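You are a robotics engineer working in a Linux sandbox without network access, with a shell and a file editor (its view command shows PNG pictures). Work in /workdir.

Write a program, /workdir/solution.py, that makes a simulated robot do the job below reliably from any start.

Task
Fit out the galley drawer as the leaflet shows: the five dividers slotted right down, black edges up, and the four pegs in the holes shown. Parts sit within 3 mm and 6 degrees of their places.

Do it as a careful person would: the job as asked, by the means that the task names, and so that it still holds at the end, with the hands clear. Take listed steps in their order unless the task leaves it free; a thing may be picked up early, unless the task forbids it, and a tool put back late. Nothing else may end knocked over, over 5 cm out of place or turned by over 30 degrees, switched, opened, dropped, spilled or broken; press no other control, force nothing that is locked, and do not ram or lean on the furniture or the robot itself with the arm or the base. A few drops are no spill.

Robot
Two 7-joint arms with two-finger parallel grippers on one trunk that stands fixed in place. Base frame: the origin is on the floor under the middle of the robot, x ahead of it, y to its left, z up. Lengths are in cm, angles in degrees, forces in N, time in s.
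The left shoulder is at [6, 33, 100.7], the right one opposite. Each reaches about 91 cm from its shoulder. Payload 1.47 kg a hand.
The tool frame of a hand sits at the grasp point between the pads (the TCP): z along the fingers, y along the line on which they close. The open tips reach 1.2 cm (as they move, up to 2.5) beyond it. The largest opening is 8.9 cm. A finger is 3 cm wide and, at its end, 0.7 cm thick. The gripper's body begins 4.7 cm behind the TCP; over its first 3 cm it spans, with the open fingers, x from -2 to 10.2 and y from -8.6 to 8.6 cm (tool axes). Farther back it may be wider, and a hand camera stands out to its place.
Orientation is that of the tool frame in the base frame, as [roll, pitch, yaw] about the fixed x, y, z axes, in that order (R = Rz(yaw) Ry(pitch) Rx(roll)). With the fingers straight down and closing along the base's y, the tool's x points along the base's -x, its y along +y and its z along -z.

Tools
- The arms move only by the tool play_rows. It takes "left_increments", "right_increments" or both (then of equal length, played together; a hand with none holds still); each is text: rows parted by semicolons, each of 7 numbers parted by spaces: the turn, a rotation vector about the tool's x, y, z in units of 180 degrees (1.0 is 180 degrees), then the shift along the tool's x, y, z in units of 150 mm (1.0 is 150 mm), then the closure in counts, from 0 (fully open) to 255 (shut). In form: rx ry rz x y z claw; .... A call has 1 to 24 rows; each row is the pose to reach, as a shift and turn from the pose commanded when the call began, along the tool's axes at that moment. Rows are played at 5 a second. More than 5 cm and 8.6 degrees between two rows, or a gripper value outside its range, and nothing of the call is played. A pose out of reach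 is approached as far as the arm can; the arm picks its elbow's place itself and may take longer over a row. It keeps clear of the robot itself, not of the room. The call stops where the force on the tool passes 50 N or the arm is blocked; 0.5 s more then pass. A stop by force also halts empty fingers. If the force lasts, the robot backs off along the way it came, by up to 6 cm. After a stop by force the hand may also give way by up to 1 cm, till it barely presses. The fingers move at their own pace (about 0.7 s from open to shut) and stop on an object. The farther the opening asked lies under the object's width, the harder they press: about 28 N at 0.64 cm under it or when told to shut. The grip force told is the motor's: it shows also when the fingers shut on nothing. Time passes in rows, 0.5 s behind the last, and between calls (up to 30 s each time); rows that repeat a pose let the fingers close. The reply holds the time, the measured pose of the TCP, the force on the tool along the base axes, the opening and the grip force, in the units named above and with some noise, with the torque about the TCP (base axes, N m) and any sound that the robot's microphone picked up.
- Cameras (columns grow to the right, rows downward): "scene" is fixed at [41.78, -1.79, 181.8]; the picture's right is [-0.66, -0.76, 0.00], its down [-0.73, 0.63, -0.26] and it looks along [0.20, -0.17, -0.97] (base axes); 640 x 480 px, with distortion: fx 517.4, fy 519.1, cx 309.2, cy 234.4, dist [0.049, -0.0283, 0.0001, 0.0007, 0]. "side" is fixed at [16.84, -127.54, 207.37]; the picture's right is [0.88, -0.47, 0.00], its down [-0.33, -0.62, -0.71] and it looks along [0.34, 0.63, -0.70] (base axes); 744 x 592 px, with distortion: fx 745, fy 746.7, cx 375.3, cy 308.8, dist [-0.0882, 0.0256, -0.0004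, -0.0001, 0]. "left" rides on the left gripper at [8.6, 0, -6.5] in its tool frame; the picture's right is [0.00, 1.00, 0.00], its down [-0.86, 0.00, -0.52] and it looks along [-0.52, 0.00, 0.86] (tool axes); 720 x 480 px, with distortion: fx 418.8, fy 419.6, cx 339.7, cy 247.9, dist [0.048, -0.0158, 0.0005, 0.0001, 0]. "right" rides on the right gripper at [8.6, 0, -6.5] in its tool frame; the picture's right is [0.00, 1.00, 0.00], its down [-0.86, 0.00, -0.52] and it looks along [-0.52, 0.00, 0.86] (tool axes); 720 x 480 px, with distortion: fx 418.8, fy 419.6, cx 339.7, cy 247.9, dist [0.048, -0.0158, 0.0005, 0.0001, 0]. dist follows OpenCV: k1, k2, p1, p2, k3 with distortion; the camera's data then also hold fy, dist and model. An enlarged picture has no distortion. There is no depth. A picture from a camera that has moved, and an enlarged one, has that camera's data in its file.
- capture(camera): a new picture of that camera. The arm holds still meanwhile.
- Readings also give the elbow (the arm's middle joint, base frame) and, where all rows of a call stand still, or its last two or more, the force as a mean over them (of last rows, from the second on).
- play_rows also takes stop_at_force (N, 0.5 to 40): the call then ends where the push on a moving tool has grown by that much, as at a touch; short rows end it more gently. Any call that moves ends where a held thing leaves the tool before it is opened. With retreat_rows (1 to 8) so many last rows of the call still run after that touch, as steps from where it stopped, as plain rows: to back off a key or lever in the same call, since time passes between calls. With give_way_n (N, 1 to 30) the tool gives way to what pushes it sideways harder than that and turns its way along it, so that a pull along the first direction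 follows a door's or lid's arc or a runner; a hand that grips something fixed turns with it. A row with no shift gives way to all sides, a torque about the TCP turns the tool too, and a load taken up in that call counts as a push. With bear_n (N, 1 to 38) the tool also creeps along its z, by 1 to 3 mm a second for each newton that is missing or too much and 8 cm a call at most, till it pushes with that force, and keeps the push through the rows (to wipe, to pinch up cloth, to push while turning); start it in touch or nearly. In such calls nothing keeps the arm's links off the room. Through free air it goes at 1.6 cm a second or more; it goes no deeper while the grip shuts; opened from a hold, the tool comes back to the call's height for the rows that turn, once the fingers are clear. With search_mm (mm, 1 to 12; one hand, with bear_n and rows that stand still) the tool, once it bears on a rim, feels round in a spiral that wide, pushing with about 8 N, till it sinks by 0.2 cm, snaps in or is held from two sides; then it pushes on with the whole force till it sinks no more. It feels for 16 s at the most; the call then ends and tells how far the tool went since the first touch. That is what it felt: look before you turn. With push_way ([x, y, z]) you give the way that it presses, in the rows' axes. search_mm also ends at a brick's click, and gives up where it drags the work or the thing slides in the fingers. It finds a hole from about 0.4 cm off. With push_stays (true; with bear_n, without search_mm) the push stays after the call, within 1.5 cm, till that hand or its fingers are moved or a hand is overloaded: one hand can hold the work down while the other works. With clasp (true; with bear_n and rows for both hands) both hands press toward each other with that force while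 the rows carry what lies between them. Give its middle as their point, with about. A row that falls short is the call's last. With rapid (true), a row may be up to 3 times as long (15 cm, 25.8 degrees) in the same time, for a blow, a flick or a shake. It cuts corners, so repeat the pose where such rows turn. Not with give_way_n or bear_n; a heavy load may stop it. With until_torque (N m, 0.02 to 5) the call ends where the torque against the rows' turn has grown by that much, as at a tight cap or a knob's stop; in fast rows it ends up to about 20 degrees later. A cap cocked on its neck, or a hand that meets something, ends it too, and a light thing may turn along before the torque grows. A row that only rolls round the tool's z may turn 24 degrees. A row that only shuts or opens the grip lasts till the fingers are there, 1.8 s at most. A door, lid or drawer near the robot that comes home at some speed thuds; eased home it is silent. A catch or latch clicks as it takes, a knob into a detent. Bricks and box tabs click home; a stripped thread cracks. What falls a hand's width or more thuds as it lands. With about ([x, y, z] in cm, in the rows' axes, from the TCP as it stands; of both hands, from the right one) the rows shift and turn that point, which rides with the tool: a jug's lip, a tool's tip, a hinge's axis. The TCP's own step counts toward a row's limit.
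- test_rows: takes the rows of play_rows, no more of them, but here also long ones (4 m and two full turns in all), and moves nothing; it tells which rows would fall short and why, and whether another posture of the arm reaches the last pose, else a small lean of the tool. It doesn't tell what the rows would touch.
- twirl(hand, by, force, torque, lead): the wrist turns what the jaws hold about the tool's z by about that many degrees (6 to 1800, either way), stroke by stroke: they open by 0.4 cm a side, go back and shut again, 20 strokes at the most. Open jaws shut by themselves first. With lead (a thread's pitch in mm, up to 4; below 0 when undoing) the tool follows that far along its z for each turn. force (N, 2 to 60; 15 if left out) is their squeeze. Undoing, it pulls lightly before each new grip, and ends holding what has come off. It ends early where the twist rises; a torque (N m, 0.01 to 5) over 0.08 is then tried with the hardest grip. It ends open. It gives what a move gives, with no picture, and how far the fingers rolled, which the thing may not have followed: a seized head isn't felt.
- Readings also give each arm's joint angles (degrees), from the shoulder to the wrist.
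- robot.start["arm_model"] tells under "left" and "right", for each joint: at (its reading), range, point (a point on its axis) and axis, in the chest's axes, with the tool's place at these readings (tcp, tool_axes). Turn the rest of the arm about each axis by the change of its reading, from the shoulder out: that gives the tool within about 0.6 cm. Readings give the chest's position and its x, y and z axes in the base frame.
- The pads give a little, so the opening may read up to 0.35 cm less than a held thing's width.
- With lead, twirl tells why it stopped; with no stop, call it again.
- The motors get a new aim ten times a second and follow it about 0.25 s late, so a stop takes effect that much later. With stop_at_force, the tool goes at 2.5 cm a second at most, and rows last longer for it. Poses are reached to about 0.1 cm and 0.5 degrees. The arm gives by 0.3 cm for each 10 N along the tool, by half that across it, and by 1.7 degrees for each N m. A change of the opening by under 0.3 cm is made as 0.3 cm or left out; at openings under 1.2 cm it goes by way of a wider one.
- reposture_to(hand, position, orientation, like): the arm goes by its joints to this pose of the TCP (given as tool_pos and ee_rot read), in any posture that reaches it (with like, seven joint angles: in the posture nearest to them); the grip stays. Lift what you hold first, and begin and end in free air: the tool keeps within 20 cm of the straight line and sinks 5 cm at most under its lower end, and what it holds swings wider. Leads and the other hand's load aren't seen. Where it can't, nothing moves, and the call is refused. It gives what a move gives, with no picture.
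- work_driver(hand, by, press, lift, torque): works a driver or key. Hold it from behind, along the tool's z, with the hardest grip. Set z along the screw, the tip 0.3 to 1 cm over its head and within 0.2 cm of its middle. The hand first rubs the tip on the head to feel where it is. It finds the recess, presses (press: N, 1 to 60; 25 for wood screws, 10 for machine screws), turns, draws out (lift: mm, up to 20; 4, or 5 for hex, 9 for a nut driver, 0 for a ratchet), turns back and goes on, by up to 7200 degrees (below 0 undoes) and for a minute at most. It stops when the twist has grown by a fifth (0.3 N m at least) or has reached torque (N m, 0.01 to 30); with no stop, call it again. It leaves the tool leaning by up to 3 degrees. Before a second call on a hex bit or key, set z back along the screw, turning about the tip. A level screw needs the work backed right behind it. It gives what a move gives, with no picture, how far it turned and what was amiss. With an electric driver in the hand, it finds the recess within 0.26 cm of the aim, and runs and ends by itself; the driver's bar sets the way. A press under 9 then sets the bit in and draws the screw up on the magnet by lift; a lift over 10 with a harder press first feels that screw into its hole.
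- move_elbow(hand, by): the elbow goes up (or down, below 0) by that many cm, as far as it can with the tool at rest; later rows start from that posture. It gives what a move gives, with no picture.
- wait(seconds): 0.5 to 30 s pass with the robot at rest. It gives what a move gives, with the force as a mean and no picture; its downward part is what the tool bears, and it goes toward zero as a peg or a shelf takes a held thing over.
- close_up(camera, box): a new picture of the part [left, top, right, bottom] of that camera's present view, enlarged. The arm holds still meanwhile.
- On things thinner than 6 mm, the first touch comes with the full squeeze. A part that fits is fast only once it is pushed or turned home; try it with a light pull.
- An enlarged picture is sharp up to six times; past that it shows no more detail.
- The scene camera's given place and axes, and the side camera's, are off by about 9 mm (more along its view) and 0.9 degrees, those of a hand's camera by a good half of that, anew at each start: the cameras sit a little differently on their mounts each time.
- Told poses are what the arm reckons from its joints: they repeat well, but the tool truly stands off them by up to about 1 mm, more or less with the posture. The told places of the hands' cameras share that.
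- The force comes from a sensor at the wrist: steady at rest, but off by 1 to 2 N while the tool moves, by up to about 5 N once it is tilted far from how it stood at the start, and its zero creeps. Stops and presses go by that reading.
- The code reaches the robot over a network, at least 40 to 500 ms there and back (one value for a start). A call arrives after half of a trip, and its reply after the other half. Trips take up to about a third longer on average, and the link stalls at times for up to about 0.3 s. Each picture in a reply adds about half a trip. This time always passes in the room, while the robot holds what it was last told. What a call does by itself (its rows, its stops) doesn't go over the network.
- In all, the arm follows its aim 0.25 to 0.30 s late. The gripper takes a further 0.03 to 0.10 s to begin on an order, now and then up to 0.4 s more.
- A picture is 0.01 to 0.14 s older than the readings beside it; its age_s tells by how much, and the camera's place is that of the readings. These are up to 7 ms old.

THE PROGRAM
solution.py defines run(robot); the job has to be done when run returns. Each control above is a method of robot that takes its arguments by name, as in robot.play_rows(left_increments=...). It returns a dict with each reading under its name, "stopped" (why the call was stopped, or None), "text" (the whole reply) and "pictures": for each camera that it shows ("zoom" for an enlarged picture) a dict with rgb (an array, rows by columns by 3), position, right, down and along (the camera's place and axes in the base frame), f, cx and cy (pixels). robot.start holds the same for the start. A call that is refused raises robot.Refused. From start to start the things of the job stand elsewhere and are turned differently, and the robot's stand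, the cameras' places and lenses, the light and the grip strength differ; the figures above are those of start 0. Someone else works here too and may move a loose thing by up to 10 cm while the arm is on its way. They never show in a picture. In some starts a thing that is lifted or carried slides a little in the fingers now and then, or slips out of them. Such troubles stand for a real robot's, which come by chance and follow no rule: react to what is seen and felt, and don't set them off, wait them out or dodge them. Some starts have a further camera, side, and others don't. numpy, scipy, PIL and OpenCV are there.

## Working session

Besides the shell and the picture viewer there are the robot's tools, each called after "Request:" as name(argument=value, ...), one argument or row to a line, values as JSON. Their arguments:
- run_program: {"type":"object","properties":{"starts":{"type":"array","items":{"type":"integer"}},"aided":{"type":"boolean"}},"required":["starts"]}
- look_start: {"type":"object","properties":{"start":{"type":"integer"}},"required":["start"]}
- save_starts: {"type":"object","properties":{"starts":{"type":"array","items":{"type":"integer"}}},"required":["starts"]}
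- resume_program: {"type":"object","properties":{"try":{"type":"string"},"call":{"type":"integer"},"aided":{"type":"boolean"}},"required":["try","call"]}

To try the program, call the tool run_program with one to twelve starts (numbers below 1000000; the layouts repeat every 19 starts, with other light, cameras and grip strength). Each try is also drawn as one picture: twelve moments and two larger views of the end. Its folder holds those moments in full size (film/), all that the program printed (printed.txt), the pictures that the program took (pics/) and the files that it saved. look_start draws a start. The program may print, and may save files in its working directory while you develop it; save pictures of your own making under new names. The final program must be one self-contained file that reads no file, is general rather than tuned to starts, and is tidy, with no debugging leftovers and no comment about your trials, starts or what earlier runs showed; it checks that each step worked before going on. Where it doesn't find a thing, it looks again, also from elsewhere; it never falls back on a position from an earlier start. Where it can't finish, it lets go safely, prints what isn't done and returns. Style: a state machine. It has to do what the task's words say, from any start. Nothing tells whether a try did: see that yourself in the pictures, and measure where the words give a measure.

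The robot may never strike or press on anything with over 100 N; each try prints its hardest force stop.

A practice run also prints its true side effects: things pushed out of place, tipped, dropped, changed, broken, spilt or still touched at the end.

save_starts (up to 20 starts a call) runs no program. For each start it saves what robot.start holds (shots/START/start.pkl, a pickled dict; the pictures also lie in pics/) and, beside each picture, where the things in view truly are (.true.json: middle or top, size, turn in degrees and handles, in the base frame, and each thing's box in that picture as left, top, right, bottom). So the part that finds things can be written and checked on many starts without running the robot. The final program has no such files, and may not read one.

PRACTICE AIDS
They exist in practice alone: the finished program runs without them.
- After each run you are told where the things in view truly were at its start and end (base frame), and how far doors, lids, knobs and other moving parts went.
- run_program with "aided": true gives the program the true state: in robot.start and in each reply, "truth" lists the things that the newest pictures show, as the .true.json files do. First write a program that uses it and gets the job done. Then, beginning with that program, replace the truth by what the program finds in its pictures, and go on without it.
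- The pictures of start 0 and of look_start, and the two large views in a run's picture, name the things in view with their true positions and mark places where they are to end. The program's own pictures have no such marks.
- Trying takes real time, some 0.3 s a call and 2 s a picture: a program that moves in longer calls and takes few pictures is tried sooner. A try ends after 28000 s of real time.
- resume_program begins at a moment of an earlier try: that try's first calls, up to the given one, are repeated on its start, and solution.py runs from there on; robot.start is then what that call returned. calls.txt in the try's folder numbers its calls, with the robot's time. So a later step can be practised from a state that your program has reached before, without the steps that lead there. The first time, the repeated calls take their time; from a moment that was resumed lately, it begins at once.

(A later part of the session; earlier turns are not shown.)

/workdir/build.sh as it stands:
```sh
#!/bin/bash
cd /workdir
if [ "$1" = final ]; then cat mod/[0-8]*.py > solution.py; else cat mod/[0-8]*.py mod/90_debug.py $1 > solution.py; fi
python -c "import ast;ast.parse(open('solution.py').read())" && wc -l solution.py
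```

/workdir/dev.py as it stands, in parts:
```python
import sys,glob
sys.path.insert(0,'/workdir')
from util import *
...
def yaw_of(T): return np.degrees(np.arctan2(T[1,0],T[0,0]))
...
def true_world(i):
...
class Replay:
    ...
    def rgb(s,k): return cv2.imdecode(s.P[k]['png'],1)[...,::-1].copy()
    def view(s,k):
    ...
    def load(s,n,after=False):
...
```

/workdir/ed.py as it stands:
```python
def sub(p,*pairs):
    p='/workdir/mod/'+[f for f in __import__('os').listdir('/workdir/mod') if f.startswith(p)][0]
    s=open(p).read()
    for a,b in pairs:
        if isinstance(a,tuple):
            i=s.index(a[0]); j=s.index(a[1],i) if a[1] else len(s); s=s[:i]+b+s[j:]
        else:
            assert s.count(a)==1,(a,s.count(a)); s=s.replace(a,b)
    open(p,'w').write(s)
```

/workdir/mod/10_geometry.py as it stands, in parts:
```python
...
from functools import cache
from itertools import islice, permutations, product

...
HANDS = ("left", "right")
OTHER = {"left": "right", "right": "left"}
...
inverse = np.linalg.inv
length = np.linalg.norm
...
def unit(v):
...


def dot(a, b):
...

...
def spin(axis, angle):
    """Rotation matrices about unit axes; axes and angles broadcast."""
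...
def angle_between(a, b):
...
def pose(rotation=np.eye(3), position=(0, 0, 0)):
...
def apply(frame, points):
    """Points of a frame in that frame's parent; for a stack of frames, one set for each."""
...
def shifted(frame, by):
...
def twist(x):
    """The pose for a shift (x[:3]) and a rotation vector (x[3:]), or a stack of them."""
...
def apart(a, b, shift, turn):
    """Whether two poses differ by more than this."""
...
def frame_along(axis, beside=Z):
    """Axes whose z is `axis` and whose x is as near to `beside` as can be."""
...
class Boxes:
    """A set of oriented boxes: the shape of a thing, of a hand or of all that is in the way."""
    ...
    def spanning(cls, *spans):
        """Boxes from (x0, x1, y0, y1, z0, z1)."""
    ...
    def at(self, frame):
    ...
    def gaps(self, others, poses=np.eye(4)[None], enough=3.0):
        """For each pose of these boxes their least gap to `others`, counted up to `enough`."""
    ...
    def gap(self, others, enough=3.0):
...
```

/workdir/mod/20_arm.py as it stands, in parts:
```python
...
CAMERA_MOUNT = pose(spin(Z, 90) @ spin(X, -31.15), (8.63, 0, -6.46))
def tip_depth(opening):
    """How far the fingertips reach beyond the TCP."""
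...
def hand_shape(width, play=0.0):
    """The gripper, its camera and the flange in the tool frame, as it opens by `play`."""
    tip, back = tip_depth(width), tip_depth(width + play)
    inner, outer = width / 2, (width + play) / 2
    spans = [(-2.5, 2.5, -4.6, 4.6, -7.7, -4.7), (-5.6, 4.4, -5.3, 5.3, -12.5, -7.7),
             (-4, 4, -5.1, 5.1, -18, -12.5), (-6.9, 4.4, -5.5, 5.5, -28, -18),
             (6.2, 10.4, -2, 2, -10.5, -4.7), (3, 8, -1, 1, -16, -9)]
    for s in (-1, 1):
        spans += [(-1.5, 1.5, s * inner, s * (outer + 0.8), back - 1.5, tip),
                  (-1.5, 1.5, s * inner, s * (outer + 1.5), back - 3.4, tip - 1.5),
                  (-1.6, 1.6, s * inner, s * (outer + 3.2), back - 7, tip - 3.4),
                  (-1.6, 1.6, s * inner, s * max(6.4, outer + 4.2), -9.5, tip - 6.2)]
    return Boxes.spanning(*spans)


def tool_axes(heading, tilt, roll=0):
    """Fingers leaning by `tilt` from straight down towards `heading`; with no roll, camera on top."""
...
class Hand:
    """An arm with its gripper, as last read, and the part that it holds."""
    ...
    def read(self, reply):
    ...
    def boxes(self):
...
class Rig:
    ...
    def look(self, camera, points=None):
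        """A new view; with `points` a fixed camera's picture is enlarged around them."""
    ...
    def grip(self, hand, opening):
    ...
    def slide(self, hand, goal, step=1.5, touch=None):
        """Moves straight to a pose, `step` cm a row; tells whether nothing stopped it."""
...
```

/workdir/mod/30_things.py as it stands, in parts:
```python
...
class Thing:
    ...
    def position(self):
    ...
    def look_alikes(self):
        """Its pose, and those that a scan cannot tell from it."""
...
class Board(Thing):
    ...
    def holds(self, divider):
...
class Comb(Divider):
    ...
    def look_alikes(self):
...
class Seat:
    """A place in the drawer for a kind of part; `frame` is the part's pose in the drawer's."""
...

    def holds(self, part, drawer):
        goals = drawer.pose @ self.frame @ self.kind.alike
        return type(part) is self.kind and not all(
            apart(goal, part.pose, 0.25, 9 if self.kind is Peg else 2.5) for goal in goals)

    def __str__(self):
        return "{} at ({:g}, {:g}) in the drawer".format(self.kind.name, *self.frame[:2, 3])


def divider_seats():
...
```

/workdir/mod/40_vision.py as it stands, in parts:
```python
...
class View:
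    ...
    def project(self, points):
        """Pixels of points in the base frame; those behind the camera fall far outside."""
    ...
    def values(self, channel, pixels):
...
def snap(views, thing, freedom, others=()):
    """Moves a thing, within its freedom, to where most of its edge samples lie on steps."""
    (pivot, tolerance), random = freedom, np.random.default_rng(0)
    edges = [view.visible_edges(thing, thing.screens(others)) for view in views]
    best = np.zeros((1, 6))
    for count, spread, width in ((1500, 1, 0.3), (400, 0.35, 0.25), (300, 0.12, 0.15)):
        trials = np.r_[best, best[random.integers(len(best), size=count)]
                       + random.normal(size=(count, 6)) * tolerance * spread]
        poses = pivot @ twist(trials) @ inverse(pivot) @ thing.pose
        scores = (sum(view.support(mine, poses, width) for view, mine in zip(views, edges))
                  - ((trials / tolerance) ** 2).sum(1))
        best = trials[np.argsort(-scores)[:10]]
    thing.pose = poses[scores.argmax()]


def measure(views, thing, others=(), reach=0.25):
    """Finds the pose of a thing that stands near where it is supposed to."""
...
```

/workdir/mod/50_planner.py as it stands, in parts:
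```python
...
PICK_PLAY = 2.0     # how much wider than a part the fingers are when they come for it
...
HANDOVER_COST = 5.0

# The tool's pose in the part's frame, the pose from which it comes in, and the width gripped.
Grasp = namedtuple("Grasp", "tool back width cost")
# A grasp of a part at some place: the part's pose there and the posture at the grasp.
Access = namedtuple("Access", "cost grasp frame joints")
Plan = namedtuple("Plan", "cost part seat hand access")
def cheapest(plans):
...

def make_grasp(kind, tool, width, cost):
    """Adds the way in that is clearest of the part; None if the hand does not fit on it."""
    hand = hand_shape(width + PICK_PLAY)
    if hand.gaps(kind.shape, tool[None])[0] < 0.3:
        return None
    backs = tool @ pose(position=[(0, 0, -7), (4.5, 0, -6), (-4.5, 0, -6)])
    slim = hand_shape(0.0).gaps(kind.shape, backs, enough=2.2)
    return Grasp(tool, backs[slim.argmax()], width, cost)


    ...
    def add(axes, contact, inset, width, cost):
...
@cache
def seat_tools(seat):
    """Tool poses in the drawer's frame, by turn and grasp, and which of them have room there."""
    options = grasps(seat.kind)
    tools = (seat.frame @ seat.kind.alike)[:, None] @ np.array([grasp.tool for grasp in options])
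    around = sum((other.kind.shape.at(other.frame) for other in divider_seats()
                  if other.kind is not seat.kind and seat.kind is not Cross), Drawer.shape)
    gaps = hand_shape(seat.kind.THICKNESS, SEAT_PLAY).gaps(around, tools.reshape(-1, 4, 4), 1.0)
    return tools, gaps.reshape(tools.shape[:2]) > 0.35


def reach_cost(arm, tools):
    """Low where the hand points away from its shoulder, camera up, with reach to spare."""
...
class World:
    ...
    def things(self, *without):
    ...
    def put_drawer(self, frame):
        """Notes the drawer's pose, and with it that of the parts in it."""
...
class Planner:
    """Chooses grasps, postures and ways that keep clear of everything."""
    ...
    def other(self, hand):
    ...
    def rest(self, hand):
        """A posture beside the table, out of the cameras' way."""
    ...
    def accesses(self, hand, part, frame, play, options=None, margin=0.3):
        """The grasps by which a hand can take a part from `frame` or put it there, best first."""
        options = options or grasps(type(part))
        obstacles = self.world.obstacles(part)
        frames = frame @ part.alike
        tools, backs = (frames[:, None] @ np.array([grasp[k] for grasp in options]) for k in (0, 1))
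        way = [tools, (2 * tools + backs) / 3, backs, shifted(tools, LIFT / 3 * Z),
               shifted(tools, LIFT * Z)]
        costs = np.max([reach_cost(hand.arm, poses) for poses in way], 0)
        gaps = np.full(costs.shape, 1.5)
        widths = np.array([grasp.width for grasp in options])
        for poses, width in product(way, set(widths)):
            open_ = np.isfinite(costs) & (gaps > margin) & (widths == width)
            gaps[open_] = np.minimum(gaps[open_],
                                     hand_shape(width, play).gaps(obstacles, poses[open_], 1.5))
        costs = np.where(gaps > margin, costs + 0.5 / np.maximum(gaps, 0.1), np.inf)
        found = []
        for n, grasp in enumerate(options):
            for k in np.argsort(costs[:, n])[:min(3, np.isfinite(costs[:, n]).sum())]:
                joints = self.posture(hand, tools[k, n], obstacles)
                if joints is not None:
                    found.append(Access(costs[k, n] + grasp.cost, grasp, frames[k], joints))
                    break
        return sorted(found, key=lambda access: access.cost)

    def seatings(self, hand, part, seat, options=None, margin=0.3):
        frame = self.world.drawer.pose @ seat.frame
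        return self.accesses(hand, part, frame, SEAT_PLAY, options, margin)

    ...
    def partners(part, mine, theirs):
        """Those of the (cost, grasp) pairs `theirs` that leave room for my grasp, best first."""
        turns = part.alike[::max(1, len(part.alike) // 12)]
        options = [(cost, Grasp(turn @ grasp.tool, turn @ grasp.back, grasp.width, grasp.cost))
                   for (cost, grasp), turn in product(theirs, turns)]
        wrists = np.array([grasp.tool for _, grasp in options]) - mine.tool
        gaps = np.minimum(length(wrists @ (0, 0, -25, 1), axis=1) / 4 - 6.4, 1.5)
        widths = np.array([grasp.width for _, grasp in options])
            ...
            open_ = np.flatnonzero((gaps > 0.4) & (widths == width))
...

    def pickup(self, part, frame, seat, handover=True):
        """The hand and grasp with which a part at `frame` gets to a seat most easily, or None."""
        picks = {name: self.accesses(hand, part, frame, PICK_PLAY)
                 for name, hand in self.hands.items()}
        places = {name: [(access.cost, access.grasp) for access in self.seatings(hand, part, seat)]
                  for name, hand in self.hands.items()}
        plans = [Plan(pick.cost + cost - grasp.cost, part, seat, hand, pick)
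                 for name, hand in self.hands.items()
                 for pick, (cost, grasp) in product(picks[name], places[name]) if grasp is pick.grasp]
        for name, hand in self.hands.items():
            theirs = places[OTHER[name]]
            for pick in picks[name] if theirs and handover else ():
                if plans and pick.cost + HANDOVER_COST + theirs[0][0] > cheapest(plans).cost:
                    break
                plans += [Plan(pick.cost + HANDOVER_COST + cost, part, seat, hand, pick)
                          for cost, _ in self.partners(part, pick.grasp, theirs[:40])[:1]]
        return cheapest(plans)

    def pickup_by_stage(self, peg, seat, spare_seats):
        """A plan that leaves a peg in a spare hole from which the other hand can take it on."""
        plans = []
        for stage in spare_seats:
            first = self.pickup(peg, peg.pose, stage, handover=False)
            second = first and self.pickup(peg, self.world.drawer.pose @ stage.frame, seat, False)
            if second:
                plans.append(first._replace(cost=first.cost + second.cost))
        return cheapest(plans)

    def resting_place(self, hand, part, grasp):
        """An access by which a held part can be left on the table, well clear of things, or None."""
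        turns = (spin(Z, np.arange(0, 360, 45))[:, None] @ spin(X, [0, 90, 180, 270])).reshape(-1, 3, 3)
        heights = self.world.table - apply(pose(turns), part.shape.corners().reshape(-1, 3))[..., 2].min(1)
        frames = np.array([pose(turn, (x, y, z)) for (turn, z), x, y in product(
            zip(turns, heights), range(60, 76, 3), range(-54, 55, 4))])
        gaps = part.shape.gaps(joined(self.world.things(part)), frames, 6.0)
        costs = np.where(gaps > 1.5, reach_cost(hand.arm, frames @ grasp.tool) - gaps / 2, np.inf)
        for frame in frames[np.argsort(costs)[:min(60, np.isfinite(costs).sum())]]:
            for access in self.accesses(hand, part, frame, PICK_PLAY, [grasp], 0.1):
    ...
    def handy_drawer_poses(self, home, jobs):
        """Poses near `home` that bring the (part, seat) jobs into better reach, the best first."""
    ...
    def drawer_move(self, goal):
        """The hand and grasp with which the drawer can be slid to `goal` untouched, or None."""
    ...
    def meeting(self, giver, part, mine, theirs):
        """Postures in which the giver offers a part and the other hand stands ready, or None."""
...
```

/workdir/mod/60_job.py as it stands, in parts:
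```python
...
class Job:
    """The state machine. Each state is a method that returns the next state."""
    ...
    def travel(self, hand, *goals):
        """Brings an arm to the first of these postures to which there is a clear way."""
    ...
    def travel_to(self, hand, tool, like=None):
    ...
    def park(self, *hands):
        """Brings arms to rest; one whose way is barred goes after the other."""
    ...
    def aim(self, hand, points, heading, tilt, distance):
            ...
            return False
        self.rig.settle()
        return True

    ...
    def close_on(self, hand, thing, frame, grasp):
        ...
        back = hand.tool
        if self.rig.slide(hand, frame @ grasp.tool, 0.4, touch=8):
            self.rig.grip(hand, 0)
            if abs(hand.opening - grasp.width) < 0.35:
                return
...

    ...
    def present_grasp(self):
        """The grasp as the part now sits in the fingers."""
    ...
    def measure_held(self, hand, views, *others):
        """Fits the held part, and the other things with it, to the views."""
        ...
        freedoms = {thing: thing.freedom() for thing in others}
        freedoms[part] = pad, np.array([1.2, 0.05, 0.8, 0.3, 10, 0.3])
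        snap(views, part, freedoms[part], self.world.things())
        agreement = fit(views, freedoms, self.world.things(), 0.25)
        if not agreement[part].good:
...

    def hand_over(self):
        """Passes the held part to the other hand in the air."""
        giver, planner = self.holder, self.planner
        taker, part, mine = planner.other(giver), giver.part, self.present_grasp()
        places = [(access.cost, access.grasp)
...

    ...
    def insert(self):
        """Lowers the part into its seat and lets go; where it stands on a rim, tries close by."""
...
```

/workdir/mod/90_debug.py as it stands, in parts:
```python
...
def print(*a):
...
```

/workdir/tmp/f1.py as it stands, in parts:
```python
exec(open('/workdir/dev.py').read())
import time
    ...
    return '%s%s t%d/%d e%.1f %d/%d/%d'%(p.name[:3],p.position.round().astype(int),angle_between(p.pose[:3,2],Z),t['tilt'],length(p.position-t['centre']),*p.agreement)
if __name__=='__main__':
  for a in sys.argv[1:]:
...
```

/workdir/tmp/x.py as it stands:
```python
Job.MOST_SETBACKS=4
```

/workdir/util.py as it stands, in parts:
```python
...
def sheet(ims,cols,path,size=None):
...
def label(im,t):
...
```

```bash
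cd /workdir && cat > tmp/ed3.py <<'E'
import sys; sys.path.insert(0,'/workdir')
from ed import sub
sub('30',(('    def holds(self, part, drawer):','    def __str__'),'''    def holds(self, part, drawer):
        """Whether a part sits here; it can seem lower than the floor allows, but not be so."""
        goal = drawer.pose @ self.frame
        miss = np.maximum(part.position - goal[:3, 3], (-np.inf, -np.inf, 0))
        turned = self.kind is not Peg and abs(dot(part.pose[:3, 0], goal[:3, 1])) > 0.06
        return (type(part) is self.kind and length(miss) < 0.3 and not turned
                and angle_between(part.pose[:3, 2], Z) < 5)

'''))
sub('20',('''        spans += [(-1.5, 1.5, s * inner, s * (outer + 0.8), back - 1.5, tip),
''','''        spans += [(-1.5, 1.5, s * inner, s * (inner + 0.8), back - 1.5, tip),
                  (-1.5, 1.5, s * inner, s * (outer + 0.8), back - 1.5, back),
'''))
sub('50',
(('# The tool\'s pose in the part','# A grasp of a part at'),'''# The tool's pose in the part's frame, the pose from which it comes in, the width gripped, and
# how far short of that pose the fingertips may meet what the part lies on.
Grasp = namedtuple("Grasp", "tool back width cost graze")
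'''),
(('def make_grasp','@cache\ndef seat_tools'),'''def make_grasps(kind, ways):
    """Grasps from (tool, width, cost, graze), as far as the hand fits on the thing."""
    found = []
    for tool, width, cost, graze in ways:
        if graze or hand_shape(width + PICK_PLAY).gaps(kind.shape, tool[None])[0] > 0.3:
            backs = tool @ pose(position=[(0, 0, -7), (4.5, 0, -6), (-4.5, 0, -6)])
            clear = hand_shape(0.0).gaps(kind.shape, backs, enough=2.2)
            found.append(Grasp(tool, backs[0 if graze else clear.argmax()], width, cost, graze))
    return found


def pads_at(axes, contact, inset, width):
    """The tool pose at which the middles of the fingertips pass a point by `inset`."""
    return pose(axes, contact - (tip_depth(width) - inset) * axes[:, 2])


def corners_at(axes, spot, down, width):
    """The tool pose at which the fingertips' corners that lead towards `down` are beside a spot."""
    lead = 1.5 * np.sign(np.round(dot(axes[:, 0], down), 6)) * axes[:, 0]
    return pads_at(axes, spot - lead, 0, width)


@cache
def grasps(kind):
    """The usual ways to hold a kind of thing."""
    ways = []
    if kind is Peg:
        for tilt, roll, z in product((0, 20, 35, 50, 65, 80, 100, 120, 140, 160), (0, 180),
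                                     (-1.6, -0.6, 0.6, 1.5, 2.4)):
            ways.append((pads_at(tool_axes(0, tilt, roll), z * Z, 1.1, 2), 2, 0.1 * abs(z - 1.5), 0))
    elif kind is Drawer:
        walls = [(0, (x, -12.15, 5.2), 2.7) for x in range(-13, 14, 2) if abs(x) > 4]
        walls += [(90, (x, y, 5.2), 1.2) for x in (-16.6, 16.6) for y in range(-8, 9, 2)]
        for (heading, contact, width), tilt, roll in product(walls, (-35, -18, 0, 18, 35), (0, 180)):
            ways.append((pads_at(tool_axes(heading, tilt, roll), contact, 1.2, width), width,
                         (tilt / 50) ** 2, 0))
    else:
        for tilt, roll, x in product((-70, -58, -45, -32, -18, 0, 18, 32, 45, 58, 70), (0, 180),
                                     np.arange(-8.4, 8.5, 1.2)):
            sine, cosine = abs(np.sin(np.radians(tilt))), np.cos(np.radians(tilt))
            depth = min(2.3, 2.9 - 1.5 * sine)
            inset = min(depth / 2 / cosine, 1.8)
            tool = pads_at(tool_axes(0, tilt, roll), (x, 0, 2.5 - depth + inset * cosine), inset, 0.6)
            ways.append((tool, 0.6, (x / 5) ** 2 + (tilt / 70) ** 2, 0))
    return make_grasps(kind, ways)


@cache
def low_grasps(kind):
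    """More ways to hold a part, for one that lies flat, aslant or upside down."""
    ways = []
    if kind is Peg:
        for tilt, roll, z in product((35, 45, 60, 75, 90, 105, 120, 135), (0, 180), (-1.4, 0.4, 2.1)):
            spot = np.array([0.75, 0, z - 0.7 * np.sign(90 - tilt)])
            ways.append((corners_at(tool_axes(0, tilt, roll), spot, X, 2), 2, 1 + abs(tilt - 90) / 45, 0.5))
        for roll, aside in product((90, -90), (-1, 0, 1)):
            ways.append((pads_at(tool_axes(0, 90, roll), aside * Y, 0.6, 7), 7, 3, 0.3))
        return make_grasps(kind, ways)
    for x, tilt, roll, side, skew in product((-9.6, -6, 0, 6, 8.5), range(-45, 46, 15), (90, -90),
                                             (90, -90), range(-21, 22, 7)):
        if abs(x) < kind.HALF_LENGTH - 1:
            down = spin(X, side + skew) @ -Z
            spot = x * X + (2.5 * abs(down[2]) + 0.55 - 0.3 * abs(down[1])) * down
            axes = spin(X, side + skew) @ tool_axes(0, tilt, roll + 90)
            ways.append((corners_at(axes, spot, down, 5), 5,
                         (x / 7) ** 2 + (tilt / 30) ** 2 + abs(skew) / 15, 0.6))
    ways += [(pose(spin(X, 180)) @ grasp.tool, 0.6, grasp.cost, 0) for grasp in grasps(kind)]
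    return make_grasps(kind, ways) + relay_grasps(kind)


@cache
def relay_grasps(kind):
    """Grasps by the ends, which leave most of a part free for the other hand."""
    if kind is Peg:
        return [grasp for grasp in grasps(Peg) if grasp.tool[2, 3] < -1.5]
    return make_grasps(kind, [
        (pads_at(tool_axes(0, -side * tilt, roll), side * (kind.HALF_LENGTH - 1.5) * X, 1.2, 0.6), 0.6, 2, 0)
        for side, tilt, roll in product((-1, 1), (70, 90, 110, 135), (0, 180))])


'''),
('''        options = options or grasps(type(part))
        obstacles = self.world.obstacles(part)
        frames = frame @ part.alike
        tools, backs = (frames[:, None] @ np.array([grasp[k] for grasp in options]) for k in (0, 1))
        way = [tools,''','''        options = options or grasps(type(part))
        obstacles = self.world.obstacles(part)
        frames = frame @ part.alike
        tools, backs = (frames[:, None] @ np.array([grasp[k] for grasp in options]) for k in (0, 1))
        tools = tools @ pose(position=[-grasp.graze * Z for grasp in options])
        way = [tools,'''),
('''        options = [(cost, Grasp(turn @ grasp.tool, turn @ grasp.back, grasp.width, grasp.cost))
''','''        options = [(cost, grasp._replace(tool=turn @ grasp.tool, back=turn @ grasp.back))
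'''),
(('    def pickup(self','    def pickup_by_stage'),'''    def pickup(self, part, frame, seat, handover=True):
        """The hand and grasp with which a part at `frame` gets to a seat most easily, or None."""
        places = {name: self.seatings(hand, part, seat) for name, hand in self.hands.items()}
        plans = []
        for options, (name, hand) in product((grasps, low_grasps), self.hands.items()):
            if options is low_grasps and frame[2, 2] > 0.98 and plans:
                break
            picks = self.accesses(hand, part, frame, PICK_PLAY, options(type(part)), 0.2)
            direct = picks and self.seatings(hand, part, seat, [pick.grasp for pick in picks])
            plans += [Plan(pick.cost + place.cost - pick.grasp.cost, part, seat, hand, pick)
                      for pick, place in product(picks, direct) if place.grasp is pick.grasp]
            theirs = [(place.cost, place.grasp) for place in places[OTHER[name]][:40]]
            for pick in picks[:25] if handover else ():
                if plans and pick.cost + HANDOVER_COST + 1 > cheapest(plans).cost:
                    break
                costs = [cost for cost, _ in self.partners(part, pick.grasp, theirs)]
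                costs += [3 * HANDOVER_COST] * any(places.values())
                plans += [Plan(pick.cost + HANDOVER_COST + cost, part, seat, hand, pick)
                          for cost in costs[:1]]
        return cheapest(plans)

    def handover(self, giver, part, mine, seat):
        """The other hand's grasp and the two postures in which a part is passed on, or None.

        A grasp that serves the seat is preferred to one from which the giver can take it back.
        """
        here, there = ([(place.cost, place.grasp) for place in self.seatings(hand, part, seat)]
                       for hand in (giver, self.other(giver)))
        relays = self.partners(part, mine, [(0, grasp) for grasp in relay_grasps(type(part))])
        for _, theirs in chain(self.partners(part, mine, there)[:10], islice(
                (relay for relay in relays if self.partners(part, relay[1], here)), 8)):
            postures = self.meeting(giver, part, mine, theirs)
            if postures:
                return theirs, *postures
        return None

'''),
('''        turns = part.alike[::max(1, len(part.alike) // 12)]
''','''        if not theirs:
            return []
        turns = part.alike[::max(1, len(part.alike) // 12)]
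'''),
('def seatings(self, hand, part, seat, options=None, margin=0.3):','def seatings(self, hand, part, seat, options=None, margin=0.4):'),
)
sub('10',('from itertools import islice,','from itertools import chain, islice,'))
sub('60',(('''        giver, planner = self.holder, self.planner
''','''        self.rig.settle()
        self.measure_held(giver'''),'''        giver = self.holder
        taker, part = self.planner.other(giver), giver.part
        self.park(taker)
        way = self.planner.handover(giver, part, self.present_grasp(), self.plan.seat)
        if not way:
            return self.set_down
        theirs, offer, ready = way
        self.rig.grip(taker, theirs.width + PICK_PLAY)
        self.travel(giver, offer)
        self.travel(taker, ready)
'''),
('''        if self.rig.slide(hand, frame @ grasp.tool, 0.4, touch=8):
            self.rig.grip(hand, 0)
''','''        goal = frame @ grasp.tool
        if self.rig.slide(hand, goal, 0.4, touch=8) or not apart(goal, hand.tool, 1.3 * grasp.graze, 5):
            self.rig.grip(hand, 0)
'''),
('''        freedoms[part] = pad, np.array([1.2, 0.05, 0.8, 0.3, 10, 0.3])
        snap(views, part, freedoms[part], self.world.things())
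''','''        freedoms[part] = pad, np.array((1, 0.2, 0.8, 8, 10, 5) if hand.opening > 3
                                       else (1.2, 0.05, 0.8, 0.3, 10, 0.3))
        trials = []
        for frame, trust in zip(part.look_alikes(), (1, 0.9)):
            part.pose = frame
            trials.append((trust * snap(views, part, freedoms[part], self.world.things()), part.pose))
        part.pose = max(trials, key=lambda trial: trial[0])[1]
'''))
sub('40',('''    """Moves a thing, within its freedom, to where most of its edge samples lie on steps."""
''','''    """Moves a thing, within its freedom, to where most edge samples lie on steps; tells how many."""
'''),('''    thing.pose = poses[scores.argmax()]

''','''    thing.pose = poses[scores.argmax()]
    return scores.max()

'''))
E
python tmp/ed3.py && ./build.sh tmp/x.py
cat > tmp/bench.py <<'E'
# synthetic fallen poses
exec(open('/workdir/dev.py').read())
import time
def staged(i,n):
    s,w=true_world(i); H={h:Hand(h,s) for h in HANDS}; P=Planner(w,H)
    if w.leaflet.position[0]<80: w.leaflet.pose=pose(spin(Z,-7),(95,-11,74))
    for h in H.values(): h.joints=P.rest(h); h.tool=h.arm.tool(h.joints)
    seats=divider_seats()+[Seat(Peg,u,v) for v in(4,-4) for u in(-13.5,-6.5)]
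    jobs=[j for k in(Cross,Comb,Peg) for j in zip([p for p in w.parts if type(p) is k],[x for x in seats if x.kind is k])]
    for g in P.handy_drawer_poses(w.drawer.pose,jobs):
        if P.drawer_move(g): w.put_drawer(g); break
    return w,P,jobs
def settle(part,obs,r):
    T=part.pose; sh=part.shape
    if type(part) is Peg:
        sh=Boxes()
        for a in (0,30,60): sh+=Boxes.spanning((-.966,.966,-.259,.259,-2.5,3.5),(-.259,.259,-.966,.966,-2.5,3.5)).at(pose(spin(Z,a)))
        sh+=Boxes.spanning((-.4,.4,-.4,.4,-3.5,-2.5))
    while sh.gaps(obs,T[None])[0]<0.02: T=shifted(T,0.3*Z)
    for it in range(260):
        sc=0.5 if it<150 else 0.12
        x=r.normal(size=(60,6))*np.array([.15,.15,.4,6,6,1.0])*sc*r.uniform(0.1,1,(60,1))
        c=pose(position=T[:3,3]); Ts=c@twist(x)@inverse(c)@T
        cost=Ts[:,2,3]+0.35*length(x[:,:2],axis=1)+0.004*length(x[:,3:],axis=1); k=np.flatnonzero(cost<T[2,3])
        if len(k):
            k=k[sh.gaps(obs,Ts[k],0.3)>=0]
            if len(k): T=Ts[k[cost[k].argmin()]]
    part.pose=T
def cases(i,count,seed=0):
    w,P,jobs=staged(i,0); r=np.random.default_rng(i+100*seed); homes=[p.pose for p,_ in jobs]
    for c in range(count):
        n=r.integers(9)
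        for k,(p,s) in enumerate(jobs): p.pose=homes[k]; p.seat=s if k<n else None
        w.put_drawer(w.drawer.pose); part,seat=jobs[n]; goal=w.drawer.pose@seat.frame
        f=r.choice([0,r.uniform(0,.4),r.uniform(0,1)]); pos=part.position*(1-f)+goal[:3,3]*f+np.r_[r.normal(size=2)*(3 if type(part) is Peg else 1.2),0]; pos[2]=83
        if type(part) is Peg: R=spin(Z,r.uniform(0,360))@spin(Y,r.uniform(30,80))
        else:
            d=(yaw_of(goal)-yaw_of(part.pose)+90)%180-90; R=spin(Z,yaw_of(part.pose)+f*d+r.normal()*4)@spin(X,r.choice([-1,1])*r.uniform(20,60))
        pos[0]=max(pos[0],56); part.pose=pose(R,pos); settle(part,w.obstacles(part),r)
        yield w,P,part,seat,f
def where(w,part):
    q=apply(inverse(w.drawer.pose),part.position)
    return 'drawer' if abs(q[0])<17.2 and abs(q[1])<12.5 else 'table'
if __name__=='__main__':
    out=[]
    for i in range(19):
        for w,P,part,seat,f in cases(i,6):
            out.append((i,[(type(p).__name__,p.pose,p.seat and (p.seat.frame[0,3],p.seat.frame[1,3])) for p in w.parts],w.parts.index(part),tuple(seat.frame[:2,3]),w.drawer.pose,w.leaflet.pose))
    pickle.dump(out,open('/workdir/tmp/bench.pkl','wb')); print(len(out))
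E
time python tmp/bench.py
```

```text
2239 solution.py
114
real	1m34.918s
user	1m38.613s
sys	0m3.696s
```

```bash
cd /workdir && cat > tmp/b2.py <<'E'
exec(open('/workdir/tmp/bench.py').read().split("if __name__")[0])
B=pickle.load(open('/workdir/tmp/bench.pkl','rb')); _W={}
def restore(n):
    i,parts,k,xy,dp,lp=B[n]
    if i not in _W: _W[i]=true_world(i)
    s,w=_W[i]; H={h:Hand(h,s) for h in HANDS}; P=Planner(w,H); w.leaflet.pose=lp; w.drawer.pose=dp
    for h in H.values(): h.joints=P.rest(h); h.tool=h.arm.tool(h.joints)
    seats={tuple(s.frame[:2,3]):s for s in divider_seats()+[Seat(Peg,u,v) for v in(4,-4) for u in(-13.5,-6.5)]}
    for p,(t,T,st) in zip(w.parts,parts): p.pose=T; p.seat=st and seats[st]
    return w,P,w.parts[k],seats[xy]
def gd(g,kind):
    return 'U' if any(g is x for x in grasps(kind)) else 'L%.0f'%g.width
def pd(w,part):
    ax=part.pose[:3,2 if type(part) is Peg else 0]
    return '%s %s %s t%.0f ax%s'%(part.name[:4],where(w,part),part.position.round(1),angle_between(part.pose[:3,2],Z),ax.round(1))
if __name__=='__main__':
  sel=range(int(sys.argv[1]),len(B),int(sys.argv[2])) if sys.argv[1]!='n' else map(int,sys.argv[2:])
  for n in sel:
    w,P,part,seat=restore(n); t0=time.time(); r=P.pickup(part,part.pose,seat); o='NONE'
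    if r:
        h,a=r.hand,r.access; o='%s %s c%.1f'%(h.name[0],gd(a.grasp,type(part)),r.cost); g=a.grasp
        for _ in range(3):
            if P.seatings(h,part,seat,[g],0.15): o+=' ok'; break
            m=P.handover(h,part,g,seat)
            if not m: o+=' NOHAND'; break
            g=m[0]; h=P.other(h); o+=' H'
    print(n,B[n][0],pd(w,part),'|',o,'%.0fs'%(time.time()-t0),flush=True)
E
(python tmp/b2.py 0 2 > tmp/o1 2>&1 &  python tmp/b2.py 1 2 > tmp/o2 2>&1; wait); cat tmp/o1 tmp/o2 | sort -k3,4 -k1n | sed 's/  */ /g; s/\[ /[/g; s/ \]/]/g'
```

```text
1 0 comb drawer [74. -25.7 81.1] t90 ax[0.8 0.6 0.] | r L5 c21.3 H H ok 1s
31 5 comb drawer [71.7 0.8 81.] t90 ax[0.5 -0.9 0.] | r L5 c11.5 H ok 1s
49 8 comb drawer [72.1 -16.4 81.1] t90 ax[0.8 -0.6 -0.] | l L5 c10.6 H ok 1s
54 9 comb drawer [71.6 -16. 81.1] t89 ax[0.5 -0.9 0.] | l L5 c12.0 H ok 1s
82 13 comb drawer [68.7 -11. 81.] t90 ax[0.6 -0.8 0.] | l L5 c10.0 H ok 1s
103 17 comb drawer [64. -7.4 81.1] t90 ax[0.5 -0.9 0.] | l L5 c9.1 H ok 1s
105 17 comb drawer [66.1 -3. 81.] t90 ax[0.3 -1. 0.] | l L5 c9.8 H ok 1s
109 18 comb drawer [69.5 -11.8 81.] t90 ax[0.2 -1. 0.] | l L5 c10.5 H ok 1s
110 18 comb drawer [65.9 -16.8 81.] t90 ax[0.3 -0.9 0.] | l L5 c9.8 H ok 1s
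6 1 comb table [66.2 -8.7 80.3] t71 ax[0.7 -0.6 -0.3] | r L5 c9.2 H ok 2s
8 1 comb table [73.3 -10.5 76.1] t89 ax[1. -0.1 0.] | r L5 c12.5 H ok 0s
16 2 comb table [68.1 -11.4 79.4] t71 ax[0.8 0.5 0.3] | r L5 c8.6 H ok 1s
23 3 comb table [74. -17.4 76.1] t90 ax[1. 0. -0.] | NONE 0s
25 4 comb table [69.2 -20.3 76.1] t90 ax[1. -0.1 0.] | r L5 c9.2 H ok 0s
28 4 comb table [70.9 -21.5 76.1] t90 ax[1. 0. 0.] | r L5 c8.7 H ok 1s
34 5 comb table [71.9 -10.3 76.1] t88 ax[1. -0.1 0.] | NONE 0s
36 6 comb table [70.2 -13.8 76.1] t90 ax[0.9 0.3 0.] | r L5 c8.8 H ok 1s
39 6 comb table [73.4 -11.1 76.1] t90 ax[1. 0.1 -0.] | r L5 c11.8 H ok 0s
58 9 comb table [68.1 -27.3 76.2] t78 ax[0.9 -0.4 0.1] | r L5 c22.4 H H ok 0s
59 9 comb table [69.4 -36.4 76.1] t90 ax[1. -0.2 0.] | r L5 c10.6 H ok 0s
62 10 comb table [72.4 -21.1 76.1] t39 ax[1. 0. 0.] | NONE 0s
69 11 comb table [72.4 -27.1 76.1] t90 ax[1. -0.2 0.] | r L5 c12.2 H ok 0s
74 12 comb table [68.8 -16.1 76.1] t90 ax[1. 0.1 0.] | r L5 c8.9 H ok 1s
75 12 comb table [73. -13.1 76.1] t90 ax[1. -0. -0.] | NONE 0s
76 12 comb table [72. -16.7 76.1] t90 ax[1. -0.2 -0.] | r L5 c9.0 H ok 1s
83 13 comb table [69.2 -25.3 76.1] t90 ax[1. -0.2 0.] | r L5 c9.0 H ok 1s
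86 14 comb table [74.8 -26.8 76.1] t90 ax[1. 0. 0.] | r L5 c9.2 H ok 1s
89 14 comb table [72.2 -27.4 76.1] t90 ax[1. -0. -0.] | r L5 c9.1 H ok 1s
92 15 comb table [69.5 -27. 76.1] t90 ax[1. 0.2 0.] | r L5 c8.8 H ok 1s
96 16 comb table [71.6 -30.4 76.1] t90 ax[1. 0.2 0.] | r L5 c24.2 H H ok 1s
101 16 comb table [70.7 -33.3 76.1] t90 ax[0.9 0.3 0.] | r L5 c21.2 H H ok 1s
104 17 comb table [74.2 -19.3 76.1] t90 ax[1. -0.3 0.] | r L5 c9.5 H ok 0s
111 18 comb table [71.1 -32.8 78.3] t17 ax[1. -0.1 0.] | r U c3.1 ok 1s
14 2 cros drawer [66.6 14. 78.7] t91 ax[1. 0. 0.2] | l L5 c7.8 H ok 4s
35 5 cros drawer [67.8 8. 78.7] t91 ax[0.9 0.3 0.3] | l L5 c7.7 H ok 4s
71 11 cros drawer [67.1 -0.3 80.7] t31 ax[0.9 0.2 0.3] | r U c1.4 ok 3s
84 14 cros drawer [62.6 6.9 79.2] t92 ax[0.9 -0.1 -0.3] | l L5 c7.9 H ok 4s
87 14 cros drawer [65.7 11.9 78.6] t91 ax[1. 0.2 0.2] | l L5 c8.6 H ok 3s
2 0 cros table [72. 8.7 76.5] t16 ax[1. -0. -0.] | NONE 1s
3 0 cros table [75. 14.6 76.1] t90 ax[1. -0.1 0.] | l L5 c8.2 H ok 2s
5 0 cros table [73.3 10.5 75.8] t51 ax[1. -0.1 0.] | NONE 1s
10 1 cros table [73.5 49.7 76.1] t92 ax[1. -0.2 -0.] | l L5 c8.1 H ok 2s
13 2 cros table [68.5 47.5 78.2] t21 ax[1. 0.2 0.] | l U c1.3 ok 2s
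15 2 cros table [65.3 34.2 76.] t99 ax[1. 0.1 -0.] | NONE 1s
20 3 cros table [75.5 37.2 76.1] t90 ax[1. 0.1 0.] | l L5 c9.1 H ok 2s
22 3 cros table [76.9 33.2 76.1] t90 ax[1. 0.1 -0.] | l L5 c8.4 H ok 2s
29 4 cros table [72.3 27.3 75.6] t59 ax[1. -0. 0.] | l L5 c11.0 H ok 2s
38 6 cros table [73.5 48.1 76.1] t90 ax[1. -0.3 -0.] | NONE 1s
40 6 cros table [67.3 28.4 81.] t95 ax[1. -0.2 0.] | l L5 c8.1 H ok 3s
43 7 cros table [71.3 39.8 79.8] t59 ax[0.9 -0.4 -0.1] | l U c3.0 ok 2s
45 7 cros table [71. 36.6 75.9] t48 ax[0.9 -0.5 -0.] | NONE 1s
46 7 cros table [76.9 50.2 76.1] t90 ax[1. -0.3 -0.] | l L5 c8.9 H ok 2s
50 8 cros table [75.1 31.3 77.9] t41 ax[1. 0. -0.] | NONE 1s
52 8 cros table [71.3 19.4 76.5] t16 ax[1. 0. 0.] | l U c4.3 ok 1s
63 10 cros table [68.9 20.9 76.1] t90 ax[1. -0. 0.] | NONE 1s
66 11 cros table [69.9 26.7 76.1] t90 ax[1. -0. -0.] | NONE 1s
67 11 cros table [71.4 19.7 75.9] t133 ax[1. 0. 0.] | NONE 1s
79 13 cros table [71.9 37.8 76.1] t90 ax[0.9 -0.3 -0.] | NONE 1s
94 15 cros table [73.4 37.9 77.8] t44 ax[1. -0.2 0.] | l L5 c8.6 H ok 3s
95 15 cros table [71.8 28.6 79.6] t95 ax[1. -0. -0.] | l L5 c7.5 H ok 3s
99 16 cros table [74.5 12.2 76.1] t38 ax[1. 0.1 0.] | NONE 1s
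107 17 cros table [68.8 39.9 76.1] t90 ax[1. -0.2 0.] | NONE 1s
113 18 cros table [75.1 21.1 76.1] t90 ax[1. -0.2 -0.] | l L5 c8.1 H ok 2s
7 1 peg drawer [63.2 14.3 78.8] t33 ax[-0.4 -0.4 0.8] | l L2 c6.1 ok 1s
24 4 peg drawer [67.1 4.8 78.9] t28 ax[-0.3 0.3 0.9] | NONE 1s
30 5 peg drawer [68.5 -2.3 77.8] t58 ax[-0.6 0.6 0.5] | NONE 1s
32 5 peg drawer [66.1 15. 78.6] t41 ax[0.7 0. 0.8] | l L2 c4.8 ok 1s
33 5 peg drawer [65.8 20. 76.6] t90 ax[-1. 0.1 -0.] | l L2 c21.9 H H ok 2s
60 10 peg drawer [60.6 -11.4 76.6] t90 ax[0.8 0.6 0.] | NONE 1s
77 12 peg drawer [73.4 8.7 78.6] t39 ax[-0. 0.6 0.8] | NONE 1s
78 13 peg drawer [64.5 2.3 81.6] t90 ax[0.9 -0.3 0.] | r L2 c9.0 H ok 3s
81 13 peg drawer [62.3 -6.9 81.5] t93 ax[0.4 0.9 -0.] | r L2 c9.4 H ok 2s
88 14 peg drawer [66.3 1.2 78.8] t33 ax[0.5 0.3 0.8] | NONE 1s
90 15 peg drawer [71.9 -11.3 78.7] t37 ax[0.3 0.5 0.8] | NONE 1s
93 15 peg drawer [61.8 8.4 76.6] t90 ax[-0.8 0.7 0.] | l L2 c22.5 H H ok 2s
97 16 peg drawer [65.5 -19.5 81.6] t90 ax[-0.3 -0.9 -0.] | r U c5.7 ok 1s
0 0 peg table [74.2 -50. 75.] t90 ax[1. -0.3 -0.] | r L2 c22.8 H H ok 2s
4 0 peg table [88.3 -45.2 75.] t90 ax[0.2 1. 0.] | r L7 c24.8 NOHAND 1s
9 1 peg table [72. -38.8 75.] t90 ax[0.2 -1. -0.] | r L2 c9.9 H ok 1s
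11 1 peg table [87.2 -7.1 75.] t90 ax[0.8 0.6 0.] | r L2 c11.5 H ok 1s
12 2 peg table [67.8 -18.6 76.8] t90 ax[-0.2 -1. -0.] | r L2 c7.3 ok 1s
17 2 peg table [72.3 -14. 76.8] t90 ax[0.3 -1. -0.] | r L2 c10.2 H ok 1s
18 3 peg table [74.1 -37. 75.] t90 ax[-0.8 0.5 0.] | r L2 c9.3 H ok 1s
19 3 peg table [71.3 -23.4 76.8] t90 ax[0.5 -0.9 -0.] | r L2 c9.7 H ok 1s
21 3 peg table [70.9 -13.7 75.9] t68 ax[-0.8 -0.4 0.4] | NONE 1s
26 4 peg table [57.7 -19.7 75.8] t70 ax[0.9 -0.2 0.3] | r L2 c5.5 ok 1s
27 4 peg table [80.7 -38.5 75.] t90 ax[-0.4 0.9 0.] | r L2 c10.0 H ok 1s
37 6 peg table [71.8 -28. 76.1] t60 ax[0.1 0.9 0.5] | r L2 c7.2 ok 1s
41 6 peg table [62.9 -28.8 75.] t90 ax[-0.9 -0.5 0.] | r L2 c23.3 H H ok 2s
42 7 peg table [68.1 -14.7 76.8] t90 ax[0.7 -0.7 0.] | r L2 c9.0 H ok 2s
44 7 peg table [70.2 -32. 75.] t90 ax[-1. -0.3 -0.] | r L2 c8.9 H ok 1s
47 7 peg table [59.1 -22.6 75.8] t70 ax[0.4 -0.9 0.3] | r L2 c5.2 ok 1s
48 8 peg table [65. -47.7 75.] t90 ax[-0.8 0.7 0.] | r L2 c9.0 H ok 1s
51 8 peg table [72. -25.3 76.8] t90 ax[-0.2 -1. -0.] | r L2 c8.4 ok 1s
53 8 peg table [55.8 -29.7 75.] t90 ax[-0.2 1. -0.] | r L2 c9.5 H ok 1s
55 9 peg table [68. -48.8 75.] t90 ax[0.7 0.7 -0.] | r L2 c9.6 H ok 1s
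56 9 peg table [79.4 -50.3 75.] t90 ax[-0.9 0.5 0.] | r L2 c11.0 H ok 0s
57 9 peg table [68.7 -46.8 75.] t90 ax[-0.3 -0.9 0.] | r L2 c11.0 H ok 1s
61 10 peg table [61.6 -34.6 76.8] t90 ax[0.9 -0.5 0.] | r L2 c8.5 H ok 1s
64 10 peg table [73.1 -53.3 75.] t90 ax[-0.9 -0.4 0.] | r L2 c7.7 ok 0s
65 10 peg table [89.7 -39.6 75.] t90 ax[0.6 0.8 0.] | r L7 c26.5 NOHAND 1s
68 11 peg table [77.4 -50.9 75.] t90 ax[-0.9 0.4 0.] | r L2 c9.7 H ok 1s
70 11 peg table [74.1 -47.1 75.] t90 ax[0.4 0.9 -0.] | r L2 c10.3 H ok 1s
72 12 peg table [62.3 -32.5 75.] t90 ax[0.2 1. 0.] | r L2 c10.0 H ok 1s
73 12 peg table [89.8 -28.1 75.] t90 ax[0.7 0.7 0.] | r L2 c12.2 H ok 1s
80 13 peg table [60.5 -33.6 79.] t30 ax[-0.3 -0.4 0.9] | r L2 c4.3 ok 1s
85 14 peg table [56.7 -33. 75.] t90 ax[-0.5 -0.9 0.] | r L2 c9.8 H ok 1s
91 15 peg table [75.4 -33.6 76.8] t90 ax[0.3 0.9 0.] | r L2 c23.0 H H ok 2s
98 16 peg table [55.7 -55.7 75.] t90 ax[1. -0.3 -0.] | r L2 c12.1 H ok 1s
100 16 peg table [76. -50.7 75.] t90 ax[-1. -0.2 -0.] | r L2 c9.5 H ok 1s
102 17 peg table [58. -12.8 75.] t90 ax[-0.9 0.4 -0.] | NONE 1s
106 17 peg table [56.2 -31.3 75.] t90 ax[0.5 -0.9 0.] | r L2 c9.1 H ok 1s
108 18 peg table [76.5 -27.1 76.8] t90 ax[-1. -0.3 0.] | r L2 c10.0 H ok 1s
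112 18 peg table [62.8 -53.8 75.] t90 ax[-0.3 0.9 0.] | r L2 c9.2 H ok 1s
```

```bash
cd /workdir && cat > tmp/g2.py <<'E'
exec(open('/workdir/dev.py').read())
# find helper views that look along the other hand's x axis
best=[]
for run,st in((14,0),(14,10),(14,4),(14,7)):
    R=Replay(run,st)
    for f in R.F:
        for k,off,spread,slip in f['views']:
            p=R.P[k]
            if p['cam'] not in HANDS: continue
            fr,hv=p['shape']; n=len(fr)//2; o=n if p['cam']=='left' else 0
            T=fr[o+3]@pose(position=(0,0,6.2)); d=T[:3,3]-np.array(p['position'])
            if length(d)<40 and dot(unit(d),p['along'])>0.85: best.append((abs(dot(unit(d),T[:3,0])),run,st,k,off,T,hv[o+9]))
best.sort(key=lambda b:-b[0]); ims=[]; seen=set()
for c,run,st,k,off,T,h in best:
    if (st,k//8) in seen: continue
    seen.add((st,k//8)); R=Replay(run,st); v=R.view(k); v.camera.offset=off; rgb=R.rgb(k)
    # rectify on the plane x = +-1.2 facing the camera
    sx=1.0*np.sign(apply(inverse(T),v.frame[:3,3])[0]); ys,zs=np.meshgrid(np.arange(-8,8,.025),np.arange(-9,4,.025))
    px=v.project(apply(T,np.stack([0*ys+sx,ys,zs],-1))).astype(np.float32); im=cv2.remap(rgb,px,None,cv2.INTER_CUBIC); im=(255*(im/255.)**.6).astype(np.uint8)
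    fr,hv=R.P[k]['shape']; n=len(fr)//2; o=n if v.camera.name=='left' else 0
    for F,H in zip(fr[o+9:o+n],hv[o+9:o+n]):
        m=apply(inverse(T),F[:3,3]); cv2.rectangle(im,(int((m[1]-H[1]+8)*40),int((m[2]-H[2]+9)*40)),(int((m[1]+H[1]+8)*40),int((m[2]+H[2]+9)*40)),(0,255,0),1)
    ims.append(label(im,'%d %d %.2f'%(st,k,c)))
    if len(ims)==4: break
sheet(ims,2,'tmp/a.png')
E
python tmp/g2.py
```

```text
(no output)
```

View /workdir/tmp/a.png

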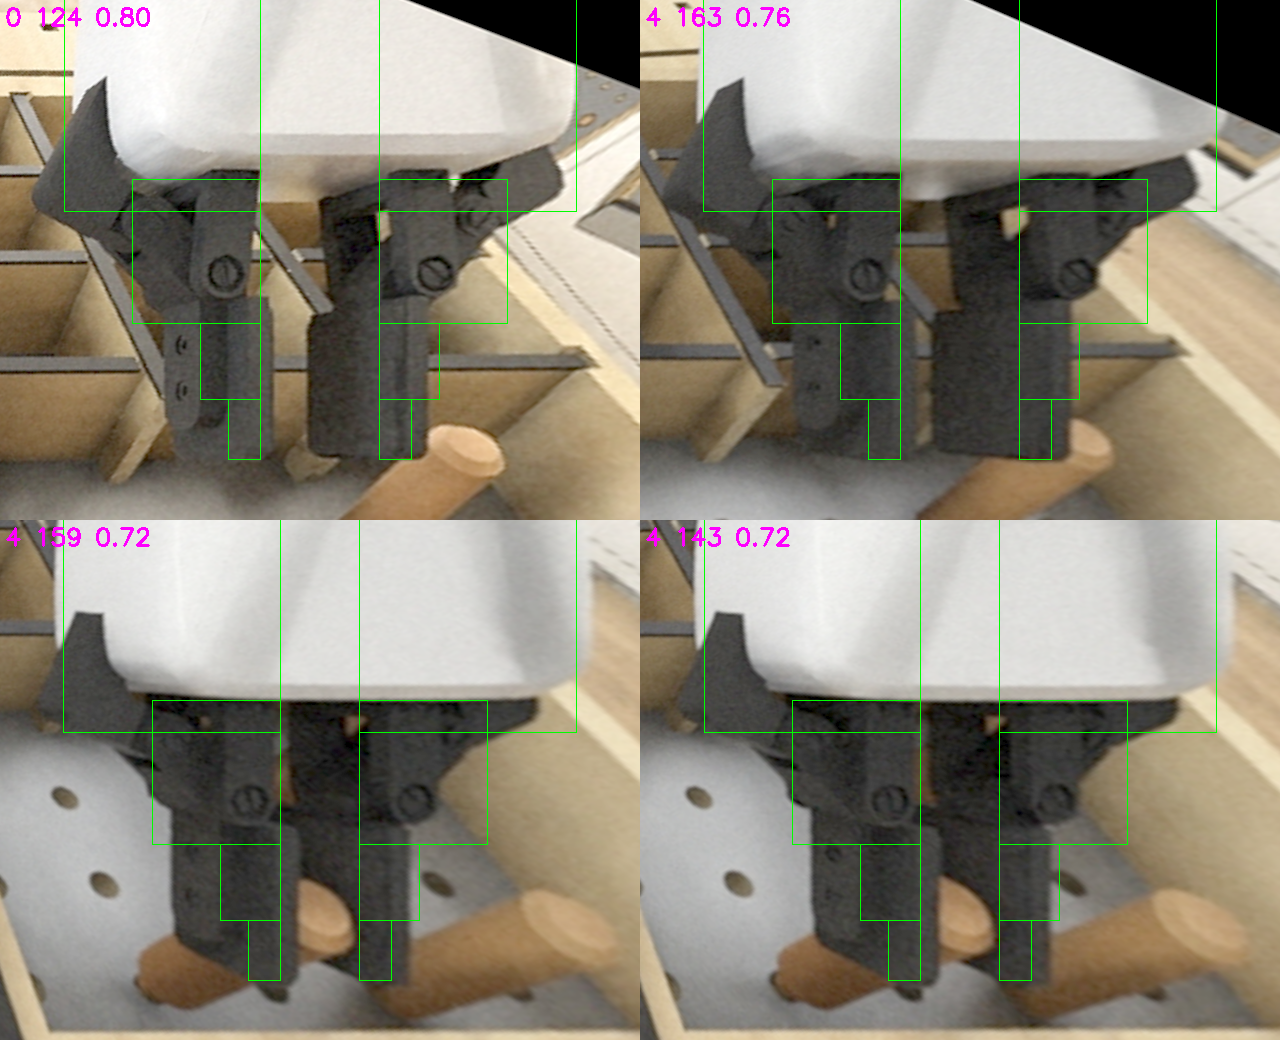

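```bash
cd /workdir && cat > tmp/k4.py <<'E'
def _go(self):
    L,R=self.hands['left'],self.hands['right']; out=[]
    for roll in (0,90):
        T=pose(tool_axes(-60,80,roll),(58,2,97))
        self.park(R); self.travel_to(L,T)
        up=L.tool[:3,0 if roll==0 else 1]; up=up*np.sign(up[2]); 
        if roll==0:
            T=pose(tool_axes(-60,80,180),(58,2,97)); self.travel_to(L,T); up=-L.tool[:3,0]
        c=apply(L.tool,-1.5*Z); best=None
        for a in range(0,360,15):
            C=pose(frame_along(-up,X)@spin(Z,a),c+up*24); tool=C@inverse(CAMERA_MOUNT); cost=reach_cost(R.arm,tool)
            if hand_shape(8.88).at(tool).gap(L.boxes())>2 and (best is None or cost<best[0]): best=(cost,tool)
        self.travel_to(R,best[1])
        for w in (0,2.6,6.2,8.88):
            self.rig.grip(L,w); self.rig.settle(); v=self.rig.look('right'); out.append((v.index,L.tool,L.opening,v.camera.offset))
    _pk.dump(out,open('data.pkl','wb')); return None
_go.__name__='read_leaflet'; Job.read_leaflet=_go; Job.MOST_SETBACKS=1
E
./build.sh tmp/k4.py
```

```text
2255 solution.py
```

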